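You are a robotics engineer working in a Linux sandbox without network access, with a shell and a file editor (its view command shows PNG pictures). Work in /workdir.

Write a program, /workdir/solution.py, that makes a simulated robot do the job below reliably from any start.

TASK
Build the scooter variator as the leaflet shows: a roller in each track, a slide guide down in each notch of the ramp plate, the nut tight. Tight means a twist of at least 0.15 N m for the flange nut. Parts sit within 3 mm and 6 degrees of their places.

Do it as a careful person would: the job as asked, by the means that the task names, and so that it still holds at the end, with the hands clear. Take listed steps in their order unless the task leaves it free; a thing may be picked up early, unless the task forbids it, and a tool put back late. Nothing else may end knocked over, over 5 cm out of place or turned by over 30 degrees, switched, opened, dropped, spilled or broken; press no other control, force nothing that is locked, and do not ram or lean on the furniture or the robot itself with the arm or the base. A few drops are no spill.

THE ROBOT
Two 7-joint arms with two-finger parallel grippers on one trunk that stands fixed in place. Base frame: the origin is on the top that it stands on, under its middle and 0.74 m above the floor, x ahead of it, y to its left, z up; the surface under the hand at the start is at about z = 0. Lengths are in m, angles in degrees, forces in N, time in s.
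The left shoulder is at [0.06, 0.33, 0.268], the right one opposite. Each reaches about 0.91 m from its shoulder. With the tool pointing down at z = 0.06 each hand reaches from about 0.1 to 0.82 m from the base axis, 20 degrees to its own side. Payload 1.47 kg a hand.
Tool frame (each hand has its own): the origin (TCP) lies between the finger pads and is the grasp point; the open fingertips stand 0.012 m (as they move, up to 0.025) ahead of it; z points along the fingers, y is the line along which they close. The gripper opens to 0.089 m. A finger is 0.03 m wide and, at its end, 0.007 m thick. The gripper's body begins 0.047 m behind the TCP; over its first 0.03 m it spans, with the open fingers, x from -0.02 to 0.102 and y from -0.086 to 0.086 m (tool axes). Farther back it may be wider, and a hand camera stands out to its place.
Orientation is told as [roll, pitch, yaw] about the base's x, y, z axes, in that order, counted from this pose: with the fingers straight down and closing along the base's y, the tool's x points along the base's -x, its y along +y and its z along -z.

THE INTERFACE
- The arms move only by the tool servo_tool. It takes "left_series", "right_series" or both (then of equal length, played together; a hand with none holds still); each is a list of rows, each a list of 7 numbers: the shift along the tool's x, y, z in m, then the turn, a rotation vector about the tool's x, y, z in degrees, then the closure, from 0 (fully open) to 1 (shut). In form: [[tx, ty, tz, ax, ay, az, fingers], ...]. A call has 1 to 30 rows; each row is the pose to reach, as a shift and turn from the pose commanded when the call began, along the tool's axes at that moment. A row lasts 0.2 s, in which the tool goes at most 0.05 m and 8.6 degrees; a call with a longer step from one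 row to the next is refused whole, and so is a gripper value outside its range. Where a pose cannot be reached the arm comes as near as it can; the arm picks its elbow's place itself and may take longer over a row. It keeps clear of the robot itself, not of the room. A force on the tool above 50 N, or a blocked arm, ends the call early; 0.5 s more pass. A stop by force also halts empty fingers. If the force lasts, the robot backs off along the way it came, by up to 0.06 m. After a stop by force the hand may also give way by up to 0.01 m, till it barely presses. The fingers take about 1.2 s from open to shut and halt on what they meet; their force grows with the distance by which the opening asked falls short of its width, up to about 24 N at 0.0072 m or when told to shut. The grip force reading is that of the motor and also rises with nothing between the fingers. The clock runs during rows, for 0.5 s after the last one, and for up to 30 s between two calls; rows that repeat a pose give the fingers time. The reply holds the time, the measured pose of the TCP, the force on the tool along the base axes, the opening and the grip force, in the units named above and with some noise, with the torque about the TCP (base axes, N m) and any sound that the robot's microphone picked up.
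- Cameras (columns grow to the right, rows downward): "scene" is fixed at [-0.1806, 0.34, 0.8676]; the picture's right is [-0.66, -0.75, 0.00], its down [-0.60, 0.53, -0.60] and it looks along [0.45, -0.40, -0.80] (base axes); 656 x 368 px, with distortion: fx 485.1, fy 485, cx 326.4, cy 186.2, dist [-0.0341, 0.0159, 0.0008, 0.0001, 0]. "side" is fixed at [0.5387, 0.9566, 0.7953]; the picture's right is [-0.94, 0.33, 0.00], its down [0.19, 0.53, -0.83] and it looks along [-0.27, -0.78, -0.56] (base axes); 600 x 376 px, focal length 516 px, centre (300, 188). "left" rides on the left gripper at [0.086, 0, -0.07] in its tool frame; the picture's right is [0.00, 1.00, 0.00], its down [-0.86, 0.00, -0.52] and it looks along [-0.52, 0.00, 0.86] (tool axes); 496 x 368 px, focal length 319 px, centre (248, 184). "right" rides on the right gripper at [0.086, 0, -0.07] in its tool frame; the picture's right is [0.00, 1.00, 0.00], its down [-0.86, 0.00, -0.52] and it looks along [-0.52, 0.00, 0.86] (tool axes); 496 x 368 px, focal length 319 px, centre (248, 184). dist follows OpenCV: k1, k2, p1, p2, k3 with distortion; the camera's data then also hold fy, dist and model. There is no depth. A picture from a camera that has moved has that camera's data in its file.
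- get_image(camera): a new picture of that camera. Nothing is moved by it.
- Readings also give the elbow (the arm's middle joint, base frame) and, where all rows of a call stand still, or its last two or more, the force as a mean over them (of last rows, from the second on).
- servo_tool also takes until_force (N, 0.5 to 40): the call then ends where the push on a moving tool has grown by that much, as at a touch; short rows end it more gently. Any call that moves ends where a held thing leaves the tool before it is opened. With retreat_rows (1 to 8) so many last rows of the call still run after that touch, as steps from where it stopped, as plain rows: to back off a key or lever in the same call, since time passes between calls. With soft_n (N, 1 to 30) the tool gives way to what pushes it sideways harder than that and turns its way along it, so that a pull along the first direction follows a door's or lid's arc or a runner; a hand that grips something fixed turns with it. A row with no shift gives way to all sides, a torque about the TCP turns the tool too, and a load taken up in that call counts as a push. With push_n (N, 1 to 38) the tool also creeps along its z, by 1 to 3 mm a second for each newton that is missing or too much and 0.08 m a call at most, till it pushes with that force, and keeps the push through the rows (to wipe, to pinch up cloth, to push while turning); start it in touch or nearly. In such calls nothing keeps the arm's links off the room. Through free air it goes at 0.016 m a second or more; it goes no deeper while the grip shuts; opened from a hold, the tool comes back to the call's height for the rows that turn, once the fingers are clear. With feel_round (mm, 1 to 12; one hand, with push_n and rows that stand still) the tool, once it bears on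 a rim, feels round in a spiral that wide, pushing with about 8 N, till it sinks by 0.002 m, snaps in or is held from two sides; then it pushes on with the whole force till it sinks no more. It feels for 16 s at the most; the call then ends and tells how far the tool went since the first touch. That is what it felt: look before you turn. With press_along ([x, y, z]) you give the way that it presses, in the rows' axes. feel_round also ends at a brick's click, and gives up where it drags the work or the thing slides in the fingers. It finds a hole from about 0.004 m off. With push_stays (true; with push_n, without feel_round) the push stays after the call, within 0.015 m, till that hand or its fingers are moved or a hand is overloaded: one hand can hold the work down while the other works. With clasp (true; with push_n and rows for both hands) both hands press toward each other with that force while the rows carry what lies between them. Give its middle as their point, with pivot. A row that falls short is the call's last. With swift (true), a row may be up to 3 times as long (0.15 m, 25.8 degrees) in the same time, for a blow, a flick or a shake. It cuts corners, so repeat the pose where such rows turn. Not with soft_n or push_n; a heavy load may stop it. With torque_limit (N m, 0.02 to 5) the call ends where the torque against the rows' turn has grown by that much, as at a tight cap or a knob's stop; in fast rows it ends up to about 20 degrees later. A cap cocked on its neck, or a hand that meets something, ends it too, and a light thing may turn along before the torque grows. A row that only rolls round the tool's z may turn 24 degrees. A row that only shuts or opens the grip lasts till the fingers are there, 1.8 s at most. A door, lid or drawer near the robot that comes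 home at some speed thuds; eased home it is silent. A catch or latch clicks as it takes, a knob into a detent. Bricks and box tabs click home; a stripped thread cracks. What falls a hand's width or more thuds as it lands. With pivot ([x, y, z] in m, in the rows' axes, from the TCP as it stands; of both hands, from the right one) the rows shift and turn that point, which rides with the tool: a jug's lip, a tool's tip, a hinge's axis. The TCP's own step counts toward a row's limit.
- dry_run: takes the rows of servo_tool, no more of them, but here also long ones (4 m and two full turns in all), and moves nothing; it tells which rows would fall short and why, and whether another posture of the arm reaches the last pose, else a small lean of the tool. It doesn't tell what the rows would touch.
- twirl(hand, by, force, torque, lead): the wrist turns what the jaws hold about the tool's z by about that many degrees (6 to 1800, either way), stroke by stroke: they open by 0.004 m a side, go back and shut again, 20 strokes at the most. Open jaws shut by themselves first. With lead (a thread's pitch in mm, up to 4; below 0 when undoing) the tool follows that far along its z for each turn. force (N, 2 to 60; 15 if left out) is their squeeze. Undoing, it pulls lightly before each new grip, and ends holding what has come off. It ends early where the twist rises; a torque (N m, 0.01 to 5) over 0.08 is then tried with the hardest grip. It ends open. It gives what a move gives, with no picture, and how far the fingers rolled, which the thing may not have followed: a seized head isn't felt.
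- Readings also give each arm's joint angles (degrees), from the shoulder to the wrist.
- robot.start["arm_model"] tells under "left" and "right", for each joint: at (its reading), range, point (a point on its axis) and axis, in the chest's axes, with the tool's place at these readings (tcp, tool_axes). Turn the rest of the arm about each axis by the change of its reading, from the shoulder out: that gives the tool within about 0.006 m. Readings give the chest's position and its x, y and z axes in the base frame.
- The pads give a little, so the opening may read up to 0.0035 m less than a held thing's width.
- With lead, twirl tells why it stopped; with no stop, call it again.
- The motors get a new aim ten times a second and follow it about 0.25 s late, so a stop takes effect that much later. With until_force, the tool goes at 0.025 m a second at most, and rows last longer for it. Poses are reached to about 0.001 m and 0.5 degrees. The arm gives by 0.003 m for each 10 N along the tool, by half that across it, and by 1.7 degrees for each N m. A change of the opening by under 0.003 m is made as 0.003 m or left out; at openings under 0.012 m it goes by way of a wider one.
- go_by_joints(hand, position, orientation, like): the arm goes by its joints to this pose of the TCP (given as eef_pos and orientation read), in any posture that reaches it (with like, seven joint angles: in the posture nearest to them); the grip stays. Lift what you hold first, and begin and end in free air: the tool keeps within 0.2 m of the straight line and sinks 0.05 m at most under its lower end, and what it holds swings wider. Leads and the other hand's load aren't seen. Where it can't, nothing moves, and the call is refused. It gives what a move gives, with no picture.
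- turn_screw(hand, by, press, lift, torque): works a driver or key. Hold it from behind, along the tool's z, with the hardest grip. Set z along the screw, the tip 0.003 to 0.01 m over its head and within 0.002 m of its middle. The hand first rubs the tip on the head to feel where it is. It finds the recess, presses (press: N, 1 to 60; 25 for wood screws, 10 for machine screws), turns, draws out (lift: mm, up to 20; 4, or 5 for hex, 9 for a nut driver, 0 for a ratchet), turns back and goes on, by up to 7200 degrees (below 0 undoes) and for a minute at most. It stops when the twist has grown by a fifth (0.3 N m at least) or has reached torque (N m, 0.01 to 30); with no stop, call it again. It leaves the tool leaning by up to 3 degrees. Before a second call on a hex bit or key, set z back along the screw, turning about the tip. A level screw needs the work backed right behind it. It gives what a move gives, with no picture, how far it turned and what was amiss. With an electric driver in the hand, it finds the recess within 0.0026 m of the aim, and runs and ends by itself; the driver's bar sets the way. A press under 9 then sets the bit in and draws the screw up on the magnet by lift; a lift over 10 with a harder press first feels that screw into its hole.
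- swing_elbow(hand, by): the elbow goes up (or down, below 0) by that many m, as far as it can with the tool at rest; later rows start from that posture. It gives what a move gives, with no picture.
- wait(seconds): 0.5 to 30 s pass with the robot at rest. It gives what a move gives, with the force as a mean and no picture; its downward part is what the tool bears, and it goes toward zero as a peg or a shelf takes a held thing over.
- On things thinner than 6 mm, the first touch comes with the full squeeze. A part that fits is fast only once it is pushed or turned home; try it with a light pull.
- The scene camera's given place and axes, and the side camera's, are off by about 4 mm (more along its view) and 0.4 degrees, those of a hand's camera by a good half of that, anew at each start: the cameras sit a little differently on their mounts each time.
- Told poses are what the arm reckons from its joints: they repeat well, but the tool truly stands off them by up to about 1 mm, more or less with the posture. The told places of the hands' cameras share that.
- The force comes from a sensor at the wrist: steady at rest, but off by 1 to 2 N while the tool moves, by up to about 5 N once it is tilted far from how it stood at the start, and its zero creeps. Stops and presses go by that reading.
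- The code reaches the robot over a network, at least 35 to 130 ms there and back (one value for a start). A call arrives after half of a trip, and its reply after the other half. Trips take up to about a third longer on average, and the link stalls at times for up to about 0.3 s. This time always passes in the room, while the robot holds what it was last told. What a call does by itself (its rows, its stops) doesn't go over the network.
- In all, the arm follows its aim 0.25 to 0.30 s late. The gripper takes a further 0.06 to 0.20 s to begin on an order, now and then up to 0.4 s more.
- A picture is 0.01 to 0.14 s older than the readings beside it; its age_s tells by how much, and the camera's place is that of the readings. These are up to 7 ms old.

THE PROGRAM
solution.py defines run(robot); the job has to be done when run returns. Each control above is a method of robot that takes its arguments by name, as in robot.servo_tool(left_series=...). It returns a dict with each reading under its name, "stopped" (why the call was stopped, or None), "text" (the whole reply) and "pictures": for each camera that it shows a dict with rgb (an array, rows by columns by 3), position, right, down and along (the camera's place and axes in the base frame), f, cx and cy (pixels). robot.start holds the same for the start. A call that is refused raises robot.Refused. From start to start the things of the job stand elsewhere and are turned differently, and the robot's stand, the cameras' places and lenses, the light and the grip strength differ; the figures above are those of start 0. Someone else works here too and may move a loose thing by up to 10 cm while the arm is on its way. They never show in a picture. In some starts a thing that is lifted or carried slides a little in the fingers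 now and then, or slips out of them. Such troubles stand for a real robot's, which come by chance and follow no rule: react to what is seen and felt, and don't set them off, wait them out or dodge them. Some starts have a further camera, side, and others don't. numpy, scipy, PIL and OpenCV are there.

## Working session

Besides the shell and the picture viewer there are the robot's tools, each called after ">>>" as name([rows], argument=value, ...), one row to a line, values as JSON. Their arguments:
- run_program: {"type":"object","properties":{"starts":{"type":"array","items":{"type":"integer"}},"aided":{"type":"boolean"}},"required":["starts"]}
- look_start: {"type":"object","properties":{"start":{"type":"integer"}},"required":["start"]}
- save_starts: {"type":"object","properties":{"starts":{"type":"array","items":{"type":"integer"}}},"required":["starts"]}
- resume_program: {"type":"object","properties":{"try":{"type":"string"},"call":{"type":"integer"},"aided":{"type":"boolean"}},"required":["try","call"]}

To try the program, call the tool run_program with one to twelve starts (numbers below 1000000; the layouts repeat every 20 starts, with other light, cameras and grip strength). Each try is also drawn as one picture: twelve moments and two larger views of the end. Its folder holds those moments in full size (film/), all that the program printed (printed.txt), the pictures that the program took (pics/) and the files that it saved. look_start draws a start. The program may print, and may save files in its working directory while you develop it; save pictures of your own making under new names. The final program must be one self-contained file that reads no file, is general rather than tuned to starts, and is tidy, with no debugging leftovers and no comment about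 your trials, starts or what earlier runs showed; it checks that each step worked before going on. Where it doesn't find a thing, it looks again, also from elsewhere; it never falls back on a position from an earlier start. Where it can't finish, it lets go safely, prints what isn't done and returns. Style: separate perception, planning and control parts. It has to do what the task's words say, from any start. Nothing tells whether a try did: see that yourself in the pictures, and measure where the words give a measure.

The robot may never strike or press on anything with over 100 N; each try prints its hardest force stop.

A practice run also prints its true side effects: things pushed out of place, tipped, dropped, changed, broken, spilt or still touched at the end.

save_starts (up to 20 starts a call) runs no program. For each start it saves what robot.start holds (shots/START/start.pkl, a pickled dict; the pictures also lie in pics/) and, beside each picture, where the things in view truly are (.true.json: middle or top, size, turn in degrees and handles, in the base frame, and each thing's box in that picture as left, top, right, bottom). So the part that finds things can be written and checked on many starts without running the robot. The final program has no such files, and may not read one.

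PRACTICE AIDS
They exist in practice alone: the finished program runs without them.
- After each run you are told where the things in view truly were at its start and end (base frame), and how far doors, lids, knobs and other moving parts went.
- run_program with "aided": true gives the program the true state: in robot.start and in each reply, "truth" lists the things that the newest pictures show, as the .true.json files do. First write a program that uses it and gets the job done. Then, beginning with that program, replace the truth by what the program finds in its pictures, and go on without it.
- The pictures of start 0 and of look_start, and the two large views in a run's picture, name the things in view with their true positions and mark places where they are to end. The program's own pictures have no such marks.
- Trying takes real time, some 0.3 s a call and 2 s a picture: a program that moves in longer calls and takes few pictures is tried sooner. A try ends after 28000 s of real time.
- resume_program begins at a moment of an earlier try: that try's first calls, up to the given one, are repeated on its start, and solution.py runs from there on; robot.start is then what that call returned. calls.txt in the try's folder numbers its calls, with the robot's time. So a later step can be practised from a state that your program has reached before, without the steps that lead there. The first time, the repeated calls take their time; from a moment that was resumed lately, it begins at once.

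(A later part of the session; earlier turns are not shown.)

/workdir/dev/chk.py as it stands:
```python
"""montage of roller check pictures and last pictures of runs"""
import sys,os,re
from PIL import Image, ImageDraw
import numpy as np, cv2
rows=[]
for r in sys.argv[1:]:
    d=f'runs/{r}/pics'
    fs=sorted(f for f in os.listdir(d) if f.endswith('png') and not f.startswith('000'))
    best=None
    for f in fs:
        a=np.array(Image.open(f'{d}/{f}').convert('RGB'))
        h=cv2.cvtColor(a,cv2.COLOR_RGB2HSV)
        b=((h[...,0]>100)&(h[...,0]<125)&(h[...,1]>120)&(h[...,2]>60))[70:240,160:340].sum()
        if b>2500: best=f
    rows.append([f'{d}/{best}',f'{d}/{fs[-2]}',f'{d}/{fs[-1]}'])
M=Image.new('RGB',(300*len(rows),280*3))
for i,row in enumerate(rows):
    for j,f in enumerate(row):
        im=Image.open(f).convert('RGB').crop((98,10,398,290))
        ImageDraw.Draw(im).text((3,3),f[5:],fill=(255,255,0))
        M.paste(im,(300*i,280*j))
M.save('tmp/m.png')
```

```bash
cd /workdir && cat dev/src/7_arm.py dev/src/8_job.py
```

```text
# ======================================================================================
# Control
# ======================================================================================

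FULL_OPENING = 0.089


class Setback(Exception):
    """A step did not work out, and may be tried again."""


class Arm:
    """One arm with its gripper and its camera."""

    def __init__(self, robot, hand, obstacles):
        self.robot, self.hand, self.reading = robot, hand, robot.start
        self.chain, other = (Chain(robot.start, name) for name in (hand, "left" if hand == "right" else "right"))
        parked = other.cover(other.solve(other.home), hand_balls(FULL_OPENING))
        self.planner = Planner(self.chain, obstacles, parked)
        self.partner = None
        self.held = None  # the part between the fingers, with its pose in the tool frame
        self.aim, self.opening = self.pose, FULL_OPENING
        self.errand, self.shunned = self.pose, []  # where it was last sent, and where that led to a setback
        self.mount, self.gains = Pose.level(0, 0, 0), np.ones(3)  # of its camera, till they are measured
        view = self._view(robot.start)
        self.eye, self.gains = self.pose.inward(view.told.p), white_balance(view)

    def read(self, name):
        return np.array(self.reading[f"{self.hand}_{name}"], float)

    @property
    def pose(self):
        return Pose(self.read("eef_pos"), turn(self.read("orientation"), "xyz") @ DOWN)

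    @property
    def joints(self):
        return self.read("joint angles")

    @property
    def width(self):
        return float(self.read("gripper_width"))

    def hand_balls(self):
        return np.vstack([hand_balls(self.width), load_balls(self.held)]) if self.held else hand_balls(self.width)

    def shun_errand(self):
        if not alike(self.errand, self.chain.home):
            self.shunned.append(self.errand)

    def shuns(self, pose):
        """How many setbacks it has had at this tool pose."""
        return sum(alike(pose, other) for other in self.shunned)

    def check_hold(self):
        if self.width < 0.005:
            raise Setback(f"the {self.held.kind.name} slipped out of the fingers")

    def look(self, blocks=()):
        return self._view(self.robot.get_image(camera=self.hand)).behind(blocks)

    def _view(self, reply):
        return View(reply["pictures"][self.hand], self.mount, self.gains, [(finger_shape(self.width), self.pose)])

    def travel(self, pose, joints=None):
        """Goes through free air to the pose, by the joints, so that the elbow stays up."""
        partner = self.partner.chain.cover(self.partner.joints, self.partner.hand_balls())
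        planner = Planner(self.chain, self.planner.obstacles, partner)
        if joints is None:
            clear, found = planner.posture([pose], self.hand_balls())
            if clear < -0.005:
                raise Setback(f"the {self.hand} hand has no room at {pose.p.round(2)}")
            joints = found[0]
        for tried in range(5):
            routes = planner.routes(self.joints, joints, self.hand_balls())
            route = next(itertools.islice(routes, tried, None), None)
            if route and all(self._leg(stop, pose if stop is route[-1] else None) for stop in route):
                return
        raise Setback(f"the {self.hand} arm has no free way to {pose.p.round(2)}")

    def _leg(self, joints, pose):
        """One leg of a route; the wrist turns over in short steps."""
        turning = abs(joints[4] - self.joints[4])
        steps = np.linspace(self.joints, joints, 2 + int(turning // 20) * (turning > 60))[1:-1]
        return all(self._go(step) for step in steps) and self._go(joints, pose)

    def _go(self, joints, pose=None, splits=3):
        """Goes to these joint angles, by halves if the robot refuses.  Returns whether it got there."""
        pose = pose or self.chain.pose(joints)
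        try:
            self.reading = self.robot.go_by_joints(
                hand=self.hand, position=pose.p.tolist(), like=joints.tolist(),
                orientation=Rotation.from_matrix(pose.R @ DOWN).as_euler("xyz", degrees=True).tolist())
        except self.robot.Refused:
            halfway = (self.joints + joints) / 2
            return splits > 0 and self._go(halfway, None, splits - 1) and self._go(joints, pose, splits - 1)
        self.aim = self.pose if self.reading["stopped"] else pose
        if self.reading["stopped"]:
            raise Setback(self.reading["stopped"])
        return True

    def _servo(self, steps, **options):
        """Plays rows of (shift, turn) with the fingers as they are set.  Returns why it was stopped, or None."""
        closure = np.clip(1 - self.opening / FULL_OPENING, 0, 1)
        rows = np.c_[steps, np.full(len(steps), closure)].tolist()
        self.reading = self.robot.servo_tool(**{f"{self.hand}_series": rows}, **options)
        return self.reading["stopped"]

    def move(self, pose, step=0.03, until_force=None):
        """Goes straight to the pose, by so much a row.  Returns why it didn't get there, or None."""
        shift = self.aim.inward(pose.p)
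        twist = Rotation.from_matrix(self.aim.R.T @ pose.R).as_rotvec(degrees=True)
        count = int(np.clip(np.ceil(max(np.linalg.norm(shift) / step, np.linalg.norm(twist) / 8)), 1, 29))
        steps = np.outer([*range(1, count + 1), count], np.r_[shift, twist] / count)
        stop = self._servo(steps, **({"until_force": until_force} if until_force else {}))
        if stop:
            done = np.clip(self.aim.inward(self.pose.p) @ shift / max(shift @ shift, 1e-12), 0, 1)
            pose = self.aim @ Pose(shift * done, Rotation.from_rotvec(twist * done, degrees=True).as_matrix())
        astray = np.linalg.norm(pose.p - self.pose.p) > 0.005
        self.aim = self.pose if astray else pose
        return stop or ("the arm falls short" if astray else None)

    def true_up(self, pose):
        """Makes up for what the hand lags sideways behind this pose."""
        for _ in range(2):
            lag = (pose.p - self.pose.p) * [1, 1, 0]
            if np.linalg.norm(lag) > 0.0003:
                self.move(Pose(self.aim.p + lag, self.aim.R))

    def feel_round(self, millimetres):
        """Presses down and feels round in a spiral so wide, till what the hand holds sinks in."""
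        stop = self._servo(np.zeros((2, 6)), push_n=8, feel_round=millimetres)
        self.aim = Pose(self.pose.p - (0.0 if stop else 0.003) * UP, self.aim.R)

    def fingers(self, opening):
        """Sets the opening; 0 grips."""
        if opening != self.opening:
            self.opening = opening
            self._servo(np.zeros((1, 6)))

    def twirl(self, by, torque, lead):
        """Turns what is between the fingers along its thread.  Returns why it stopped early, or None."""
        self.reading = self.robot.twirl(hand=self.hand, by=by, force=15, torque=torque, lead=lead)
        self.aim, self.opening = self.pose, self.width
        return self.reading["stopped"]

    def rise(self, z=0.115):
        if self.aim.p[2] < z - 0.002:
            self.move(self.aim.at_height(z))

    def release(self, wider=0.006):
        self.fingers(min(self.width + wider, FULL_OPENING))
        self.held = None
        self.rise(0.135)

    def let_go(self):
        """Lowers what the hand still holds onto whatever is below it."""
        if self.held:
            self.move(carry_pose(self.aim, self.held, 0.0), until_force=4)
            self.release()

    def park(self):
        if np.linalg.norm(self.aim.p - self.chain.home.p) > 0.01:
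            self.errand = self.chain.home
            self.rise()
            self.travel(self.chain.home)

    def bring(self, pose, joints=None):
        """Takes the other arm out of the way, then this one to the pose."""
        self.errand = pose
        self.partner.park()
        self.rise()
        self.travel(pose, joints)


@dataclass
class WayIn:
    """How a part goes down into its seat."""
    entry: float   # height of its underside as it starts
    lowest: float  # height of the fingertips at the end
    force: float   # that ends the way down before
    slack: float   # how far over its seat it may be let go


WAYS_IN = {SLEEVE: WayIn(0.079, 0.046, 6, 0.022), ROLLER: WayIn(0.061, 0.0485, 8, 0.009),
           PLATE: WayIn(0.079, 0.053, 6, 0.0015), GUIDE: WayIn(0.061, 0.0555, 10, 0.004),
           NUT: WayIn(0.079, 0.070, 4, 0.0095)}
NUT_TORQUE, NUT_LEAD = 0.3, 1.25
PATIENCE = 10  # setbacks in a row, with no part built in between

# (x, y, z, yaw) of the left hand as it looks over the table; the right hand mirrors them.
LOOKOUTS = ([(0.33, 0.32, 0.32, 90), (0.33, 0.14, 0.32, 0), (0.31, 0.22, 0.32, -145), (0.33, 0.36, 0.32, -110)],
            [(0.30, 0.42, 0.32, 150), (0.28, 0.10, 0.30, 60), (0.33, 0.10, 0.32, -50), (0.36, 0.30, 0.32, -20),
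             (0.26, 0.50, 0.32, 175)])


class Job:
    """The steps of the leaflet."""

    def __init__(self, robot):
        self.arms = [Arm(robot, hand, lambda: self.bench.obstacles()) for hand in ("left", "right")]
        self.arms[0].partner, self.arms[1].partner = self.arms[::-1]
        self.bench = Bench([arm.chain.shoulder for arm in self.arms])
        self.pulley = {}  # as each arm sees it
        self.stock_known, self.setbacks = False, 0
        self.troubles = (Setback, robot.Refused, ValueError, IndexError)  # the last two from pictures that show nothing

    def run(self):
        while self.bench.next_kind() and self.setbacks < PATIENCE:
            try:
                if self.stock_known:
                    self.build(self.bench.next_kind())
                    self.setbacks = 0
                    for arm in self.arms:
                        arm.shunned.clear()
                else:
                    self.take_stock()
                    self.stock_known = True
            except self.troubles as trouble:
                print(f"Setback: {trouble}.")
                self.stock_known, self.setbacks = False, self.setbacks + 1
                for arm in self.arms:
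                    arm.shun_errand()

    def end(self):
        """Lets go, takes the hands clear, and tells what is left to do."""
        for step, arm in itertools.product((self.empty_hand, Arm.let_go, Arm.park), self.arms):
            try:
                step(arm)
            except self.troubles as trouble:
                print(f"Trouble in clearing the {arm.hand} hand: {trouble}.")
        missing = [f"{len(self.bench.open_seats(kind))} x {kind.name}" for kind in KINDS if self.bench.open_seats(kind)]
        print(f"Not done: {', '.join(missing)}." if missing else "The variator is built and its nut is tight.")

    # ---- looking about ----

    def take_stock(self):
        """Finds out anew where everything is."""
        for arm in self.arms:
            self.empty_hand(arm)
        wide = {arm: self.look_over_table(arm) for arm in self.arms}
        if len(self.pulley) < 2:
            self.calibrate(wide)
            self.bench.map_table(sum(wide.values(), []))
            return
        arm, kind = self.arms[self.setbacks % 2], self.bench.next_kind()
        close = self.look_into_pulley(arm, 4)
        self.bench.check_seats(close, self.pulley[arm], GUIDE if kind is NUT else kind)
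        if kind is GUIDE and len(self.bench.open_seats(GUIDE)) == len(GUIDE.seats):
            self.bench.check_seats(close, self.pulley[arm], PLATE)
        self.bench.map_table(sum(wide.values(), []))
        self.bench.search_pulley(close, self.pulley[arm], self.bench.next_kind())

    def look_over_table(self, arm):
        """Wide views; after a setback that comes back, from more places."""
        side, views = arm.chain.side, []
        for x, y, z, yaw in sum(LOOKOUTS[:1 + (self.setbacks > 1)], []):
            lookout = Pose.tool(x, side * y, z, side * yaw)
            if arm.planner.posture([lookout], arm.hand_balls())[0] > 0.005 and not arm.shuns(lookout):
                arm.bring(lookout)
                arm.fingers(FULL_OPENING)
                views.append(arm.look())
        return views

    def look_into_pulley(self, arm, count):
        """Close views from so many of the pulley's four sides, beginning with the nearest."""
        centre = self.bench.pulley.p
        facing = azimuth(centre - arm.chain.shoulder) + 180
        turnings, views = [-135, -45, 45, 135], []
        if wrap(arm.aim.yaw - facing) > 0:
            turnings.reverse()
        if count == 2 and abs(wrap(arm.aim.yaw - facing)) < 90:
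            turnings = turnings[1:]
        for turning in turnings[:count]:
            arm.bring(Pose.tool(*centre[:2], 0.135, facing + turning))
            views.append(arm.look())
        return views

    def calibrate(self, wide):
        """Finds the pulley in the wide views, then measures it and each camera's seat on its hand from close by."""
        everything = sum(wide.values(), [])
        pulley, score = find_pulley(everything)
        if score < 0.22:
            raise Setback("the pulley isn't in sight")
        self.bench.pulley = pulley
        self.bench.map_walls(everything)
        for arm in self.arms:
            views = self.look_into_pulley(arm, 4)
            pulley, score, mount = calibrate(views, self.bench.pulley)
            if score < 0.38:
                raise Setback("the pulley doesn't show clearly")
            arm.mount = mount
            self.pulley[arm] = self.bench.pulley = pulley
            remount(wide[arm], mount)

    def seats(self, arm, kind):
        return {i: self.pulley[arm] @ kind.seats[i] for i in self.bench.open_seats(kind)}

    # ---- taking a part ----

    def fetch(self, kind):
        """Gets a part of this kind into a hand, the right way up.  Returns the arm."""
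        parts = [part for part in self.bench.loose if part.kind is kind]
        if not parts:
            self.bench.doubted.clear()
            raise Setback(f"no {kind.name} is in sight")
        part = max(parts, key=lambda part: part.score + self.bench.in_pulley(part.pose.p))
        self.bench.loose.remove(part)
        for _ in range(6):
            part, grasp = self.examine(part)
            if grasp:
                self.take(grasp, part)
                grasp.arm.held = as_seated(grasp.arm.pose, Part(kind, grasp.arm.pose @ grasp.arm.held.pose))
                return grasp.arm
            grasp = plan_turn(self.arms, part, self.bench.obstacles())
            if grasp is None:
                raise Setback(f"no hand can take the {kind.name}")
            self.hover(grasp, part)
            self.take(grasp, part)
            part = self.set_aside(grasp.arm, grasp.turning)
        raise Setback(f"the {kind.name} won't stand the right way up")

    def examine(self, part):
        """Looks at the part from close by, till two views agree on it.

        Returns it as seen, and a grasp with the hand just over it or None.
        """
        kind, views, yaws, misses = part.kind, [], [], 0
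        hiding = [post(self.bench.pulley.p, 0.056, 0.06)]
        self.bench.doubted.append(part)
        for _ in range(7):
            grasp = plan_grasp(self.arms, part, {arm: self.seats(arm, kind) for arm in self.arms}, hiding)
            if len(views) > 1 and (grasp is None or is_over(grasp)):
                self.bench.doubted.pop()
                return part, grasp
            if grasp and views:
                arm = grasp.arm
                self.hover(grasp, part)
            else:
                plan = (plan_look([grasp.arm], part, hiding, yaws + [grasp.tool.yaw]) if grasp
                        else plan_look(self.arms, part, hiding, yaws))
                if plan is None:
                    raise Setback(f"no hand gets near the {kind.name}")
                arm, tool, joints = plan
                arm.bring(tool, joints)
                arm.fingers(kind.width + 2 * FINGER_PLAY)
            view, floor = arm.look(self.bench.assembly(self.pulley[arm])), self.bench.floor(kind, part.pose.p)
            yaws.append(arm.aim.yaw)
            found = identify(views[:1] + [view], kind, part.pose.p, floor)
            seen = settle(view, found, floor)
            faint = kind is SLEEVE or self.bench.in_pulley(seen.pose.p)
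            if min(found.score, seen.score) > (0.25 if faint else 0.35):
                part, views = seen, views + [view]
            elif misses:
                raise Setback(f"the {kind.name} isn't where it was seen")
            else:
                views, misses = [], 1
        raise Setback(f"the {kind.name} doesn't look the same twice")

    def hover(self, grasp, part):
        """Brings the open fingers just over the part."""
        arm = grasp.arm
        arm.bring(carry_pose(grasp.tool, in_hand(grasp.tool, part)), grasp.joints)
        arm.fingers(grasp.width + 2 * grasp.play)
        if arm.move(over(grasp, part, 0.02), until_force=8):
            raise Setback(f"something is in the way over the {part.kind.name}")

    def straddle(self, grasp, part):
        """From just over the part: brings the open fingers down on both sides of it."""
        arm = grasp.arm
        arm.fingers(grasp.width + 2 * grasp.play)
        arm.move(over(grasp, part, 0.007))
        if arm.move(grasp.tool, until_force=6) and arm.pose.p[2] > grasp.tool.p[2] + 0.003:
            raise Setback(f"the fingers met something by the {part.kind.name}")

    def take(self, grasp, part):
        """From just over the part: grips it and lifts it."""
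        arm, tool, kind = grasp.arm, grasp.tool, part.kind
        self.straddle(grasp, part)
        arm.fingers(0)
        least = 0.82 * grasp.width if grasp.to_build else 0.7 * min(grasp.width, kind.width)
        if not least < arm.width < grasp.width + 0.0035:
            arm.fingers(grasp.width + 2 * grasp.play)
            raise Setback(f"the fingers missed the {kind.name}")
        arm.held = in_hand(arm.pose, part)
        arm.held.pose.p[1] = in_hand(tool, part).pose.p[1]
        arm.held = refit_held(arm.look(self.bench.assembly(self.pulley[arm])), arm.held, arm.pose, lifted=False)
        if arm.move(arm.aim.raised(0.02), until_force=15) and arm.width > 0.005:
            arm.release(0.01)
            raise Setback(f"the {kind.name} is stuck")
        arm.move(carry_pose(arm.aim, arm.held))
        arm.check_hold()

    def set_aside(self, arm, turning=0.0):
        """Lays what the hand holds on a free spot of the table, turned by so much about the closing line."""
        held = arm.held
        plan = plan_set_down(arm, held, arm.aim.R @ turn(turning, "y"), self.bench.free_spots(arm.aim.p))
        if plan is None:
            raise Setback(f"there is no room to put the {held.kind.name} down")
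        tool, joints = plan
        arm.bring(carry_pose(tool, held), joints)
        arm.move(tool.raised(0.02))
        arm.move(tool, until_force=4)
        arm.check_hold()
        part = Part(held.kind, arm.pose @ held.pose)
        arm.release(0.01)
        return part

    def empty_hand(self, arm):
        if arm.held and arm.width > 0.005:
            arm.rise(carry_pose(arm.aim, arm.held).p[2])
            self.set_aside(arm)
        arm.held = None

    # ---- building it in ----

    def build(self, kind):
        """Puts one part of this kind in its place, and makes sure of it."""
        arm, index = (self.reach_unfinished(), 0) if self.bench.unfinished else self.put_in(kind)
        if kind is PLATE:
            self.square(arm)
        if kind is NUT:
            self.tighten(arm)
        arm.release()
        completes_set = len(kind.seats) > 1 and self.bench.open_seats(kind) == [index]
        views = self.look_into_pulley(arm, 4 if completes_set else 2)
        if not self.bench.check_seats(views, self.pulley[arm], kind, None if completes_set else [index]):
            raise Setback(f"a {kind.name} doesn't sit in its place")

    def put_in(self, kind):
        """Fetches a part and lowers it into a seat.  Returns the arm that holds it there, and the seat's index."""
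        arm = self.fetch(kind)
        seating = plan_seat(arm, arm.held, self.seats(arm, kind))
        if seating is None:
            raise Setback(f"the {kind.name} can't be brought to its place")
        self.lower(arm, seating)
        return arm, seating.index

    def reach_unfinished(self):
        """Brings open fingers round the part that is on the shaft already.  Returns their arm."""
        part, self.bench.unfinished = self.bench.unfinished, None
        grasp = plan_grasp(self.arms, part, {arm: self.seats(arm, part.kind) for arm in self.arms}, [TABLE])
        if grasp is None:
            raise Setback(f"no hand can take the {part.kind.name} on the shaft")
        self.hover(grasp, part)
        self.straddle(grasp, part)
        return grasp.arm

    def lower(self, arm, seating):
        """Brings the held part over its seat and down into it."""
        kind, way = arm.held.kind, WAYS_IN[arm.held.kind]
        tool = seating.pose @ arm.held.pose.inverse()
        bottom = way.lowest + finger_reach(kind.width)

        def is_down():
            arm.check_hold()
            return (arm.pose @ arm.held.pose).p[2] < seating.pose.p[2] + way.slack

        for spiral in (2, 3, 4):
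            arm.travel(carry_pose(tool, arm.held, max(CARRY_HEIGHT, way.entry + 0.02)), seating.joints)
            arm.move(carry_pose(tool, arm.held, way.entry + 0.008))
            arm.check_hold()
            tool = self.line_up(arm, seating.pose)
            arm.move(carry_pose(tool, arm.held, way.entry), until_force=8)
            arm.true_up(tool)
            stop = arm.move(arm.aim.at_height(bottom), 0.002, way.force)
            if is_down() or not stop:
                return
            arm.feel_round(spiral)
            if is_down():
                arm.rise(bottom)
                return
            arm.rise(carry_pose(arm.aim, arm.held).p[2])
        raise Setback(f"the {kind.name} doesn't go down into its place")

    def line_up(self, arm, seat):
        """The tool pose that puts the held part in the seat, by one picture that shows both."""
        view, kind = arm.look(), arm.held.kind
        held = arm.held = refit_held(view, arm.held, arm.pose, lifted=True)
        view = view.behind([(kind.shape, arm.pose @ held.pose)])
        sideways = 0.001 * np.eye(3)[:2]
        built = self.bench.assembly(self.pulley[arm])[1:]
        pulley = refine([view.behind(built)], PULLEY, self.pulley[arm], freedoms(sideways, [0.1 * UP]))[0]
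        if kind is GUIDE:
            nominal = pulley @ PLATE.seats[0]
            plate = refine([view.behind([(PULLEY, pulley)])], PLATE.shape, nominal, freedoms(sideways, [2 * UP]))[0]
            pulley = Pose.level(*plate.p[:2], 0, pulley.yaw + np.clip(wrap(plate.yaw - nominal.yaw), -1, 1))
        return pulley @ self.pulley[arm].inverse() @ seat @ held.pose.inverse()

    def square(self, arm):
        """Turns the plate on the shaft till each rib stands in the middle of its notch."""
        seat = self.pulley[arm] @ PLATE.seats[0]
        arm.fingers(0)
        for _ in range(3):
            plate = refit_seated([arm.look(self.bench.assembly(self.pulley[arm]))], PLATE, seat)
            askew = wrap(plate.pose.yaw - seat.yaw)
            if abs(askew) < 0.6 or plate.score < 0.27:
                return
            arm.move(Pose(arm.aim.p, turn(-askew) @ arm.aim.R))

    def tighten(self, arm):
        """Runs the nut down the shaft till the twist has risen to its tightening torque."""
        arm.held = None
        for _ in range(5):
            stop = arm.twirl(1080, NUT_TORQUE, NUT_LEAD)
            if stop and "torque asked" in stop:
                return
        arm.release()
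        raise Setback("the nut doesn't come tight")


def run(robot):
    job = Job(robot)
    try:
        job.run()
    finally:
        job.end()
```

View /workdir/runs/059_start135/film.png

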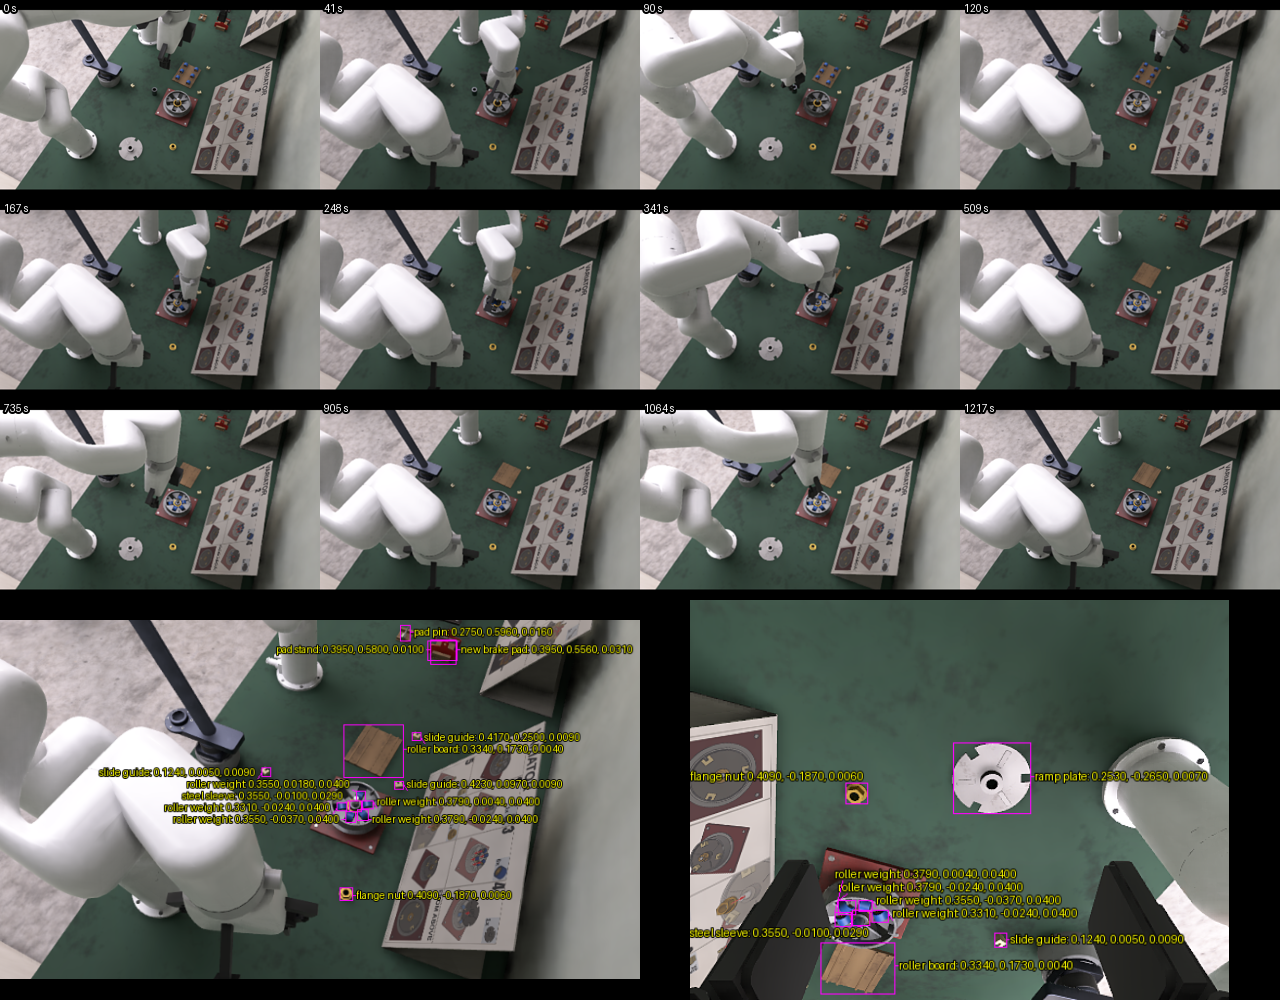

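```bash
cd /workdir && sed -n 185,215p runs/059_start135/calls.txt; python3 -c "
from PIL import Image
fs=['217','220','225','230','232','234']
M=Image.new('RGB',(496*3,368*2))
for i,f in enumerate(fs): M.paste(Image.open(f'runs/059_start135/pics/{f}_left.png'),(496*(i%3),368*(i//3)))
M.save('tmp/m.png')"; cat dev/src/6_plan.py
```

```text
185 297.6 s servo_tool
186 297.7 s get_image
187 300.1 s go_by_joints
188 303.1 s servo_tool
189 303.1 s get_image
190 304.6 s servo_tool
191 306.0 s servo_tool
192 307.4 s servo_tool
193 307.5 s get_image
194 309.2 s servo_tool
195 310.3 s servo_tool
196 313.2 s go_by_joints
197 315.2 s servo_tool
198 315.3 s get_image
199 317.5 s go_by_joints
200 317.6 s get_image
201 322.4 s go_by_joints
202 322.5 s get_image
203 324.0 s go_by_joints
204 324.1 s get_image
205 327.9 s go_by_joints
206 329.5 s servo_tool
207 329.6 s get_image
208 332.4 s go_by_joints
209 332.5 s get_image
210 337.4 s go_by_joints
211 337.5 s get_image
212 339.0 s go_by_joints
213 339.1 s get_image
214 341.4 s go_by_joints
215 341.6 s get_image


# ======================================================================================
# Planning
# ======================================================================================

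class Chain:
    """Kinematics of one arm, from the model that the robot tells at the start."""

    def __init__(self, start, hand):
        model, chest = start["arm_model"][hand], np.array(start["chest axes"])
        self.at = np.array(model["at"])
        self.low, self.high = np.array(model["range"]).T
        self.points = np.array(model["point"] + [model["tcp"]]) @ chest + start["chest position"]
        axes = np.array(model["axis"]) @ chest
        self.axes = axes / np.linalg.norm(axes, axis=1, keepdims=True)
        self.tool = Rotation.from_matrix((np.array(model["tool_axes"]) @ chest).T).as_matrix()
        self.shoulder = self.points[0]
        self.side = np.sign(self.shoulder[1])
        self.home = Pose.tool(0.33, 0.36 * self.side, 0.32, -110 * self.side)  # out of the other arm's way

    def forward(self, joints):
        """For rows of joint angles: the seven joints' points and the TCP, the joints' axes, the tool's axes."""
        joints = np.atleast_2d(joints)
        R = np.tile(np.eye(3), (len(joints), 1, 1))
        points, axes = [np.tile(self.shoulder, (len(joints), 1))], []
        for j in range(7):
            axes.append(R @ self.axes[j])
            R = R @ Rotation.from_rotvec(np.outer(joints[:, j] - self.at[j], self.axes[j]), degrees=True).as_matrix()
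            points.append(points[-1] + R @ (self.points[j + 1] - self.points[j]))
        return np.stack(points, 1), np.stack(axes, 1), R @ self.tool

    def pose(self, joints):
        points, _, R = self.forward(joints)
        return Pose(points[0, 7], R[0])

    def solve(self, pose, wrist=0.0):
        """Elbow-up joint angles for a tool pose with joint 5 at the angle wrist, or None."""
        bearing = azimuth(pose.p - self.shoulder) * np.sign(self.axes[0, 2])
        joints = np.array([bearing, -10, 0, 140, wrist, -30 if wrist else 50, 0])
        free = [0, 1, 2, 3, 5, 6] if pose.R[2, 2] < -0.99 else list(range(7))
        for count in range(40):
            points, axes, R = (a[0] for a in self.forward(joints))
            error = np.r_[pose.p - points[7], 0.2 * Rotation.from_matrix(pose.R @ R.T).as_rotvec()]
            if np.abs(error).max() < 1e-4:
                return joints if self.allows(joints) else None
            if count == 0:
                joints[6] = np.degrees(error[3:] @ axes[6] / 0.2)
                continue
            slopes = np.c_[np.cross(axes, points[7] - points[:7]), 0.2 * axes][free]
            step = np.degrees(np.linalg.solve(slopes @ slopes.T + 1e-4 * np.eye(len(free)), slopes @ error))
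            joints[free] += step / max(1, np.abs(step).max() / 15)
            joints[6] = wrap(joints[6])
        return None

    def allows(self, joints):
        return bool(np.all((joints > self.low + 3) & (joints < self.high - 3)))

    def cover(self, joints, balls):
        """Centres (rows, n, 3) and radii of balls that cover the links, then of these balls round the hand."""
        points, _, R = self.forward(joints)
        shoulder, elbow, wrist, tcp = points[:, 0], points[:, 3], points[:, 4], points[:, 7]
        links = [shoulder + (elbow - shoulder) * t for t in (0.0, 0.35, 0.7)] + [elbow]
        links += [elbow + (wrist - elbow) * t for t in (0.3, 0.6, 1.0)]
        links += [tcp - R[:, :, 2] * z for z in (0.25, 0.18)]
        hand = tcp[:, None] + balls[:, :3] @ R.transpose(0, 2, 1)
        radii = np.r_[0.12, 0.09, 0.09, 0.11, 0.09, 0.09, 0.10, 0.055, 0.05, balls[:, 3]]
        return np.concatenate([np.stack(links, 1), hand], 1), radii


def hand_balls(width):
    """Balls (x, y, z, radius in the tool frame) that cover the hand at this opening, with a margin."""
    tip, y = finger_reach(width), width / 2
    half = [(x, y + 0.0035, tip - z, 0.005) for x in np.linspace(-0.0125, 0.0125, 5) for z in (0.005, 0.013, 0.024)]
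    half += [(x, y + 0.008, tip - z, 0.007) for x in (-0.003, 0.003) for z in (0.015, 0.026)]
    half += [(0, y + 0.016, tip - 0.054, 0.024), (0, y + 0.034, tip - 0.078, 0.03), (0, 0.03, -0.105, 0.045)]
    half = np.array(half)
    rest = [(0.086, 0, -0.078, 0.034), (0.055, 0, -0.10, 0.025), (-0.04, 0, -0.135, 0.045), (0, 0, -0.15, 0.05)]
    return np.vstack([half, half * [1, -1, 1, 1], rest])


TABLE = bounded([0, 0, 1, 0])


class Planner:
    """Finds postures and joint routes for one arm that keep clear of the room and of the other arm."""

    WRISTS = (0.0, 165.0, -165.0)  # the turned-over wrist reaches close to the arm's own foot

    def __init__(self, chain, obstacles, other_arm):
        """obstacles() lists what is in the room; other_arm is the centres and radii of balls that cover it."""
        self.chain, self.obstacles, self.other_arm = chain, obstacles, other_arm
        self.own_column = post(chain.shoulder, 0.058, 0.33)

    def clearance(self, joints, balls):
        """Least distance to anything, over rows of joint angles, with these balls round the hand."""
        centres, radii = self.chain.cover(joints, balls)
        others, other_radii = self.other_arm
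        between = np.linalg.norm(centres[:, :, None] - others, axis=-1) - radii[:, None] - other_radii
        return min(gap(self.obstacles() + [TABLE], centres[:, 1:], radii[1:]),
                   gap([self.own_column], centres[:, -len(balls):], balls[:, 3]), float(between.min()))

    def posture(self, poses, balls):
        """(clearance, joint angles at each pose) in the best of the wrist postures that reach them all."""
        best = (-np.inf, None)
        for wrist in self.WRISTS:
            joints = [self.chain.solve(poses[0], wrist)]
            joints += [self.chain.solve(pose, wrist) for pose in poses[1:] if joints[0] is not None]
            if all(q is not None for q in joints) and np.ptp([q[6] for q in joints]) < 90:
                joints = np.array(joints)
                between = np.vstack([joints] + [np.linspace(a, b, 5)[1:-1] for a, b in zip(joints, joints[1:])])
                best = max(best, (self.clearance(between, balls), joints), key=first)
                if wrist == 0:
                    break
        return best

    def routes(self, start, goal, balls):
        """Lists of joint angles to go through from start to goal: the clear ones, then one that barely is."""
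        wanted = min(0.01, self.clearance(start, balls), self.clearance(goal, balls)) - 0.002
        tight = []
        for stops in self._ways(start, goal):
            path = [start] + stops + [goal]
            samples = np.vstack([np.linspace(a, b, 2 + int(np.max(np.abs(b - a) / [2, 2, 4, 2, 6, 4, 8])))
                                 for a, b in zip(path, path[1:])])
            clear = self.clearance(samples, balls)
            if clear >= wanted:
                yield path[1:]
            elif clear > min(wanted, 0) - 0.005:
                tight.append((clear, path[1:]))
        yield from map(second, sorted(tight, key=first)[-1:])

    def _ways(self, start, goal):
        yield []
        ends = [(q, min(self.WRISTS, key=lambda wrist: abs(wrist - q[4]))) for q in (start, goal)]
        poses = [self.chain.pose(q) for q in (start, goal)]
        hubs = [[pose.p + UP * rise for pose in poses] for rise in (0.04, 0.1)]
        for z, radius, angle in itertools.product((0.17, 0.28), (0.29, 0.35), (45, 20, 65, 0)):
            hub = self.chain.shoulder * [1, 1, 0] + radius * heading(-self.chain.side * angle) + UP * z
            hubs.append([hub, hub])
        for points in hubs:
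            stops = []
            for point, (end, wrist) in zip(points, ends):
                facing = azimuth(point - self.chain.shoulder) + (0 if wrist else 180)
                stops.append(self.chain.solve(Pose.tool(*point, facing), wrist))
                if stops[-1] is not None:
                    stops[-1][6] = end[6]
            if all(q is not None for q in stops):
                yield stops


CARRY_HEIGHT = 0.087  # of the underside of what is carried: over the shaft's end
FINGER_PLAY = 0.006   # on each side of a part, as the fingers come down
PITCHES = (0, 20, -20, 35, -35, 55)  # by which a hand may lean to get at a part


@dataclass
class Grasp:
    arm: object
    tool: Pose
    joints: np.ndarray  # at the carrying height over it
    width: float
    play: float
    turning: float = None  # if the part is only to be laid down again: its turn about the closing line

    @property
    def to_build(self):
        return self.turning is None


@dataclass
class Seating:
    index: int          # of the seat
    pose: Pose          # of the part in it
    joints: np.ndarray  # at the carrying height over it


def carry_pose(tool, held, underside=CARRY_HEIGHT):
    """The tool pose straight above or below at which the held part's underside is at that height."""
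    return tool.raised(underside - tool.outward(held.points)[:, 2].min())


def in_hand(tool, part):
    return Part(part.kind, tool.inverse() @ part.pose)


def load_balls(held):
    """Balls in the tool frame that cover a held part."""
    points = held.points[::len(held.points) // 30]
    return np.c_[points, np.full(len(points), 0.003)]


def strain(joints):
    """What speaks against a posture as such: a turned-over wrist, or its last joint near an end."""
    return 2.5 * (abs(joints[4]) > 90) + (abs(joints[6]) > 165)


def is_awkward(joints):
    """Whether any of these postures has the elbow folded tight or the wrist turned over."""
    return bool((abs(joints[:, 3:5]) > [168, 100]).any())


def effort(arm, joints, clearance=1.0):
    """What speaks against going to a posture: its strain, the way there, little room."""
    return strain(joints) + np.abs(joints - arm.joints).max() / 180 + 400 * max(0.008 - clearance, 0)


def alike(a, b):
    return flat_distance(a.p, b.p) < 0.03 and abs(wrap(a.yaw - b.yaw)) < 25


def handicap(arm, tool, part, hiding):
    """What speaks against a tool pose by a part: a long reach, a hidden part, a setback there."""
    sight = np.linspace(part.pose.p, tool.outward(arm.eye), 30)
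    hidden = gap(hiding, sight, 0.004) < 0 < gap(hiding, sight[0], 0)
    return 3 * (flat_distance(arm.chain.shoulder, tool.p) + hidden + arm.shuns(tool))


def plan_look(arms, part, hiding, yaws):
    """(arm, tool pose, joint angles) to look at the part from above, if possible from none of these yaws; or None."""
    options, z = [], max(part.points[:, 2].max() + 0.07, 0.115)
    for back, pitch in ((0.0, 0), (0.04, 0), (0.04, -25), (0.09, -25)):
        for arm, yaw in itertools.product(arms, range(0, 360, 30)):
            tool = Pose.tool(*(part.pose.p - back * heading(yaw))[:2], z + back / 2, yaw, pitch)
            clear, joints = arm.planner.posture([tool], hand_balls(0.04))
            if clear > 0.002:
                repeats = sum(abs(wrap(yaw - other)) < 50 for other in yaws)
                cost = effort(arm, joints[0], clear) + handicap(arm, tool, part, hiding) + 2 * repeats + 30 * back
                options.append((cost, arm, tool, joints[0]))
        if options and min(options, key=first)[0] < 4:
            break
    return min(options, key=first)[1:] if options else None


def plan_seat(arm, held, seats):
    """The easiest way to bring the held part to one of the seats, which maps indices to poses; or None."""
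    options, kind = [], held.kind
    balls = np.vstack([hand_balls(kind.width), load_balls(held)])
    for (index, seat), yaw in itertools.product(seats.items(), range(0, 360, kind.rests[0][1] or 30)):
        pose = Pose(seat.p, turn(yaw) @ seat.R)
        clear, joints = arm.planner.posture([carry_pose(pose @ held.pose.inverse(), held)], balls)
        if clear > 0:
            cost = effort(arm, joints[0]) + (kind is NUT) * abs(joints[0][6]) / 30
            options.append((cost, Seating(index, pose, joints[0])))
    return min(options, key=first)[1] if options else None


def as_seated(tool, part):
    """The part in the tool frame, with the axes that it has in its seat."""
    along = part.pose.R[:, 2 if part.kind is ROLLER else 1]
    along, up = (-along if part.kind is ROLLER else along), part.up
    axes = np.array([np.cross(along, up), along, up]).T @ part.kind.rests[0][0]
    return in_hand(tool, Part(part.kind, Pose(part.pose.p, axes)))


def plan_grasp(arms, part, seats, hiding):
    """The easiest grasp from which the part can be put in its seat, or None."""
    kind, options = part.kind, []
    if part.lean > 30:
        return None
    for arm, closing, play in itertools.product(arms, kind.closings, (FINGER_PLAY, FINGER_PLAY / 2)):
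        y, z = part.pose.R @ closing, -part.up
        tool = Pose(part.pose.p - z * (kind.grip + finger_reach(kind.width)), np.array([np.cross(y, z), y, z]).T)
        if play == FINGER_PLAY or len(options) < 2:
            above = carry_pose(tool, in_hand(tool, part))
            clear, joints = arm.planner.posture([above, tool], hand_balls(kind.width + 2 * play))
            if clear > -0.001:
                grasp = Grasp(arm, tool, joints[0], kind.width, play)
                cost = effort(arm, joints[0], clear) + handicap(arm, tool.raised(0.03), part, hiding)
                options.append((cost + 2 * (play < FINGER_PLAY) - 8 * is_over(grasp), grasp))
    least, best = np.inf, None
    for cost, grasp in sorted(options, key=first):
        seating = cost < least and plan_seat(grasp.arm, as_seated(grasp.tool, part), seats[grasp.arm])
        if seating and cost + strain(seating.joints) < least:
            least, best = cost + strain(seating.joints), grasp
    return best


def fingertip_depth(axes, width):
    """How far the lower corner of the fingers reaches below the TCP."""
    return 0.015 * abs(axes[2, 0]) - finger_reach(width) * axes[2, 2]


def over(grasp, part, room):
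    """The tool pose straight over the grasp with so much room between the fingertips and the part."""
    return grasp.tool.at_height(part.points[:, 2].max() + room + fingertip_depth(grasp.tool.R, grasp.width))


def is_over(grasp):
    """Whether the hand stands just over this grasp."""
    aim, tool = grasp.arm.aim, grasp.tool
    return flat_distance(tool.p, aim.p) < 0.008 and abs(wrap(tool.yaw - aim.yaw)) < 12 and aim.p[2] - tool.p[2] < 0.05


def pinch(part, axes, turning, play, obstacles, margin):
    """(merit, tool pose, width) of the best place for pads with these axes on a part that is to be turned; or None."""
    points = (part.points - part.pose.p) @ axes
    x, z = np.mgrid[-0.02:0.021:0.002, -0.016:0.013:0.001].reshape(2, -1)  # where the fingers end
    inside = np.minimum(0.015 - abs(points[:, 0] - x[:, None]), z[:, None] - points[:, 2])
    hold, faces = 1.0, []
    for outward in (points[:, 1], -points[:, 1]):
        faces.append(np.where(inside > -0.001, outward, 0.0).max(1))
        touching = abs(outward - faces[-1][:, None]) < 0.0005
        hold = np.minimum(hold, (np.clip(inside / 0.004, 0, 1) * touching).sum(1) / (touching.sum(1) + 1))
    widths = faces[0] + faces[1]
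    after = (axes @ turn(turning, "y"))[2]
    drop = (points @ after).min() - (x * after[0] + z * after[2] - 0.015 * abs(after[0]))
    merit = 10 * np.minimum(hold, 0.4) - 200 * np.maximum(drop, 0) - 30 * abs(x) - 100 * widths
    lowest = part.pose.p[2] + x * axes[2, 0] + z * axes[2, 2] - 0.015 * abs(axes[2, 0])
    good = np.flatnonzero((hold > 0.1) & (lowest > 0.002) & (widths > 0.008) & (widths < 0.07))
    tcps = part.pose.p + np.c_[x, faces[0] - widths / 2, z - finger_reach(np.minimum(widths, 0.07))] @ axes.T
    balls = hand_balls(widths[good].max(initial=0.0) + 2 * play)
    room = distances(obstacles, tcps[good, None] + balls[:, :3] @ axes.T) - balls[:, 3]
    best = max(good[(room > margin).all(1)], key=merit.item, default=None)
    return None if best is None else (merit[best], Pose(tcps[best], axes), widths[best])


def ways_to_turn(part):
    """(yaw, pitch, turning) of hands that close on the part's faces, and can turn it toward standing right."""
    for closing in {GUIDE: ALL_ROUND[::6], NUT: ALL_ROUND[2::4]}.get(part.kind, ALL_ROUND[::2]) + [UP, -UP]:
        y = part.pose.R @ closing
        if abs(y[2]) < 0.3:
            ups = [part.pose.R @ up for up in part.kind.ups if abs(up @ closing) < 0.1]
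            least = min((azimuth([up[2], np.cross(up, UP) @ y]) for up in ups), key=abs, default=0.0)
            upside_down = abs(least) > 150
            needed = [least, -least] if upside_down else [least] * (abs(least) > 30)
            limits = [180 - NUT_LEAN] if upside_down and part.kind is NUT else [90, 78]
            for turning in {round(np.clip(angle, -most, most)) for angle in needed for most in limits}:
                yield azimuth(y) - 90, 0.12 * abs(turning) - turning / 2, turning
            yield from itertools.product([azimuth(y) - 90], PITCHES, [0])


def plan_turn(arms, part, obstacles):
    """A grasp to turn the part toward the way it's built in, or at least to move it to more room; or None."""
    nearby = [obstacle for obstacle in obstacles if gap([obstacle], part.pose.p, 0) < 0.12] + [TABLE]
    roomy = itertools.product(ways_to_turn(part), (FINGER_PLAY, FINGER_PLAY / 2))
    cramped = itertools.product(itertools.product(range(0, 360, 15), PITCHES, [0]), [FINGER_PLAY / 3])
    for ways, margin in ((roomy, 0.0), (cramped, -0.0016)):
        options = []
        for (yaw, pitch, turning), play in ways:
            found = pinch(part, Pose.tool(0, 0, 0, yaw, pitch).R, turning, play, nearby, margin)
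            if found:
                merit, tool, width = found
                merit += abs(turning) / 12 + 300 * play - abs(pitch) / 40
                merit -= 3 * sum(arm.shuns(tool) for arm in arms)
                options.append((merit, tool, width, play, turning))
        for _, tool, width, play, turning in sorted(options, key=first, reverse=True):
            poses = [carry_pose(tool, in_hand(tool, part)), tool]
            for arm in sorted(arms, key=lambda arm: abs(flat_distance(arm.chain.shoulder, tool.p) - 0.4)):
                clear, joints = arm.planner.posture(poses, hand_balls(width + 2 * play))
                if clear < margin - 0.001 or turning and is_awkward(joints):
                    continue
                if any(arm.planner.routes(arm.joints, joints[0], arm.hand_balls())):
                    return Grasp(arm, tool, joints[0], width, play, turning)
    return None


def set_downs(arm, held, axes, spots):
    """(tool pose, joint angles above it) of ways to lay the held part on the spots, with the tool leaning like axes."""
    balls = hand_balls(arm.width + 0.01)
    for spot in spots[:40]:
        options = []
        for yaw in range(0, 360, 30):
            R = turn(yaw) @ axes
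            tool = carry_pose(Pose(spot - R @ held.pose.p, R), held, 0.0005)
            tool = tool.at_height(max(tool.p[2], fingertip_depth(R, arm.width) + 0.001))
            clear, joints = arm.planner.posture([carry_pose(tool, held), tool], balls)
            if clear > -0.0005 and not is_awkward(joints):
                options.append((effort(arm, joints[0]), tool, joints[0]))
        yield from (option[1:] for option in sorted(options, key=first))


def plan_set_down(arm, held, axes, spots):
    """The easiest of these ways after which the part stands right or can be turned on; else any, or None."""
    def leads_on(tool):
        laid = Part(held.kind, tool @ held.pose)
        if laid.lean < 30:
            return True
        grasp = plan_turn([arm, arm.partner], laid, arm.planner.obstacles())
        return grasp is not None and grasp.turning != 0

    plans = list(itertools.islice(set_downs(arm, held, axes, spots), 24))
    return next((plan for plan in plans if leads_on(plan[0])), plans[0] if plans else None)
```

View /workdir/tmp/m.png

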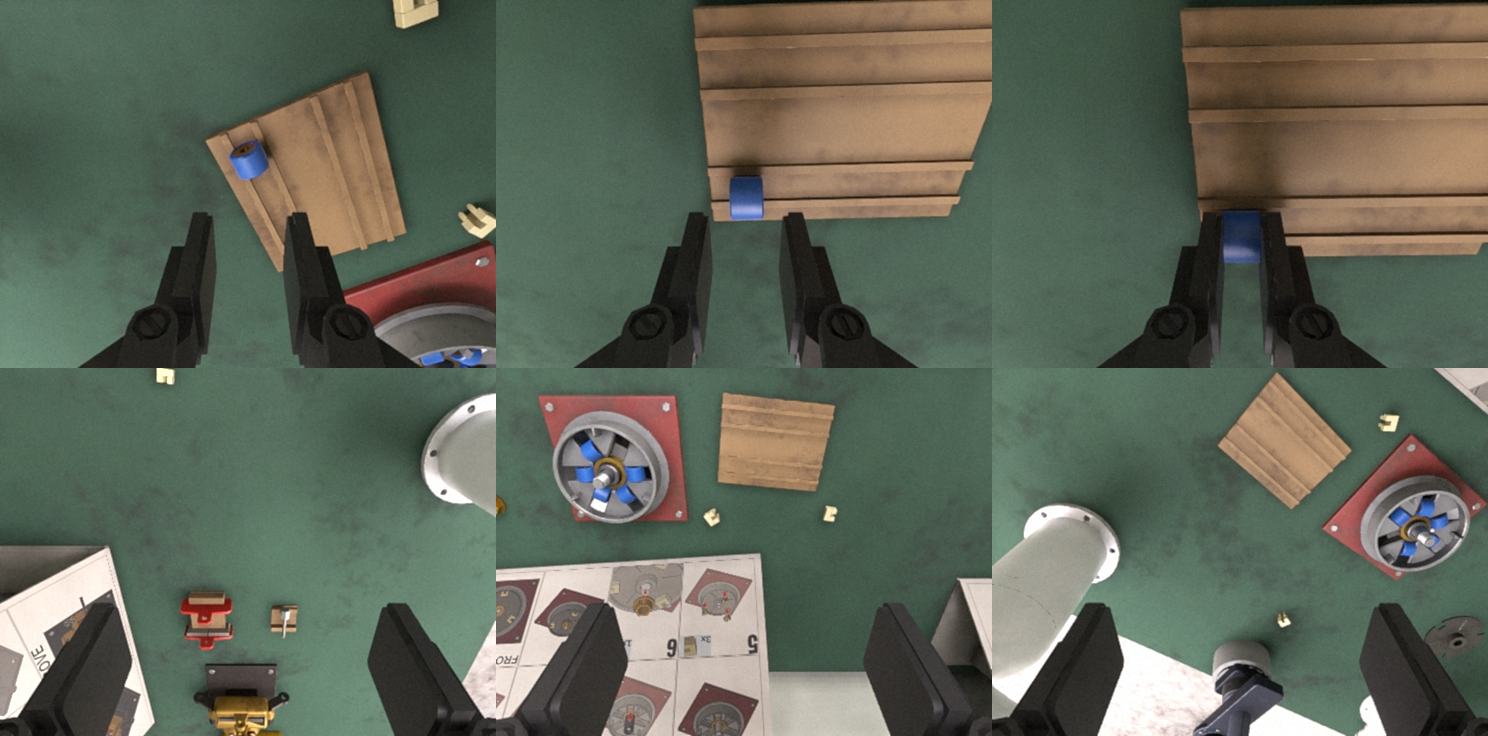

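```bash
cd /workdir && python3 dev/chk.py 059_start130 059_start131 059_start132 059_start133 059_start134 059_start136 059_start137 059_start138 059_start139
```

```text
(no output)
```

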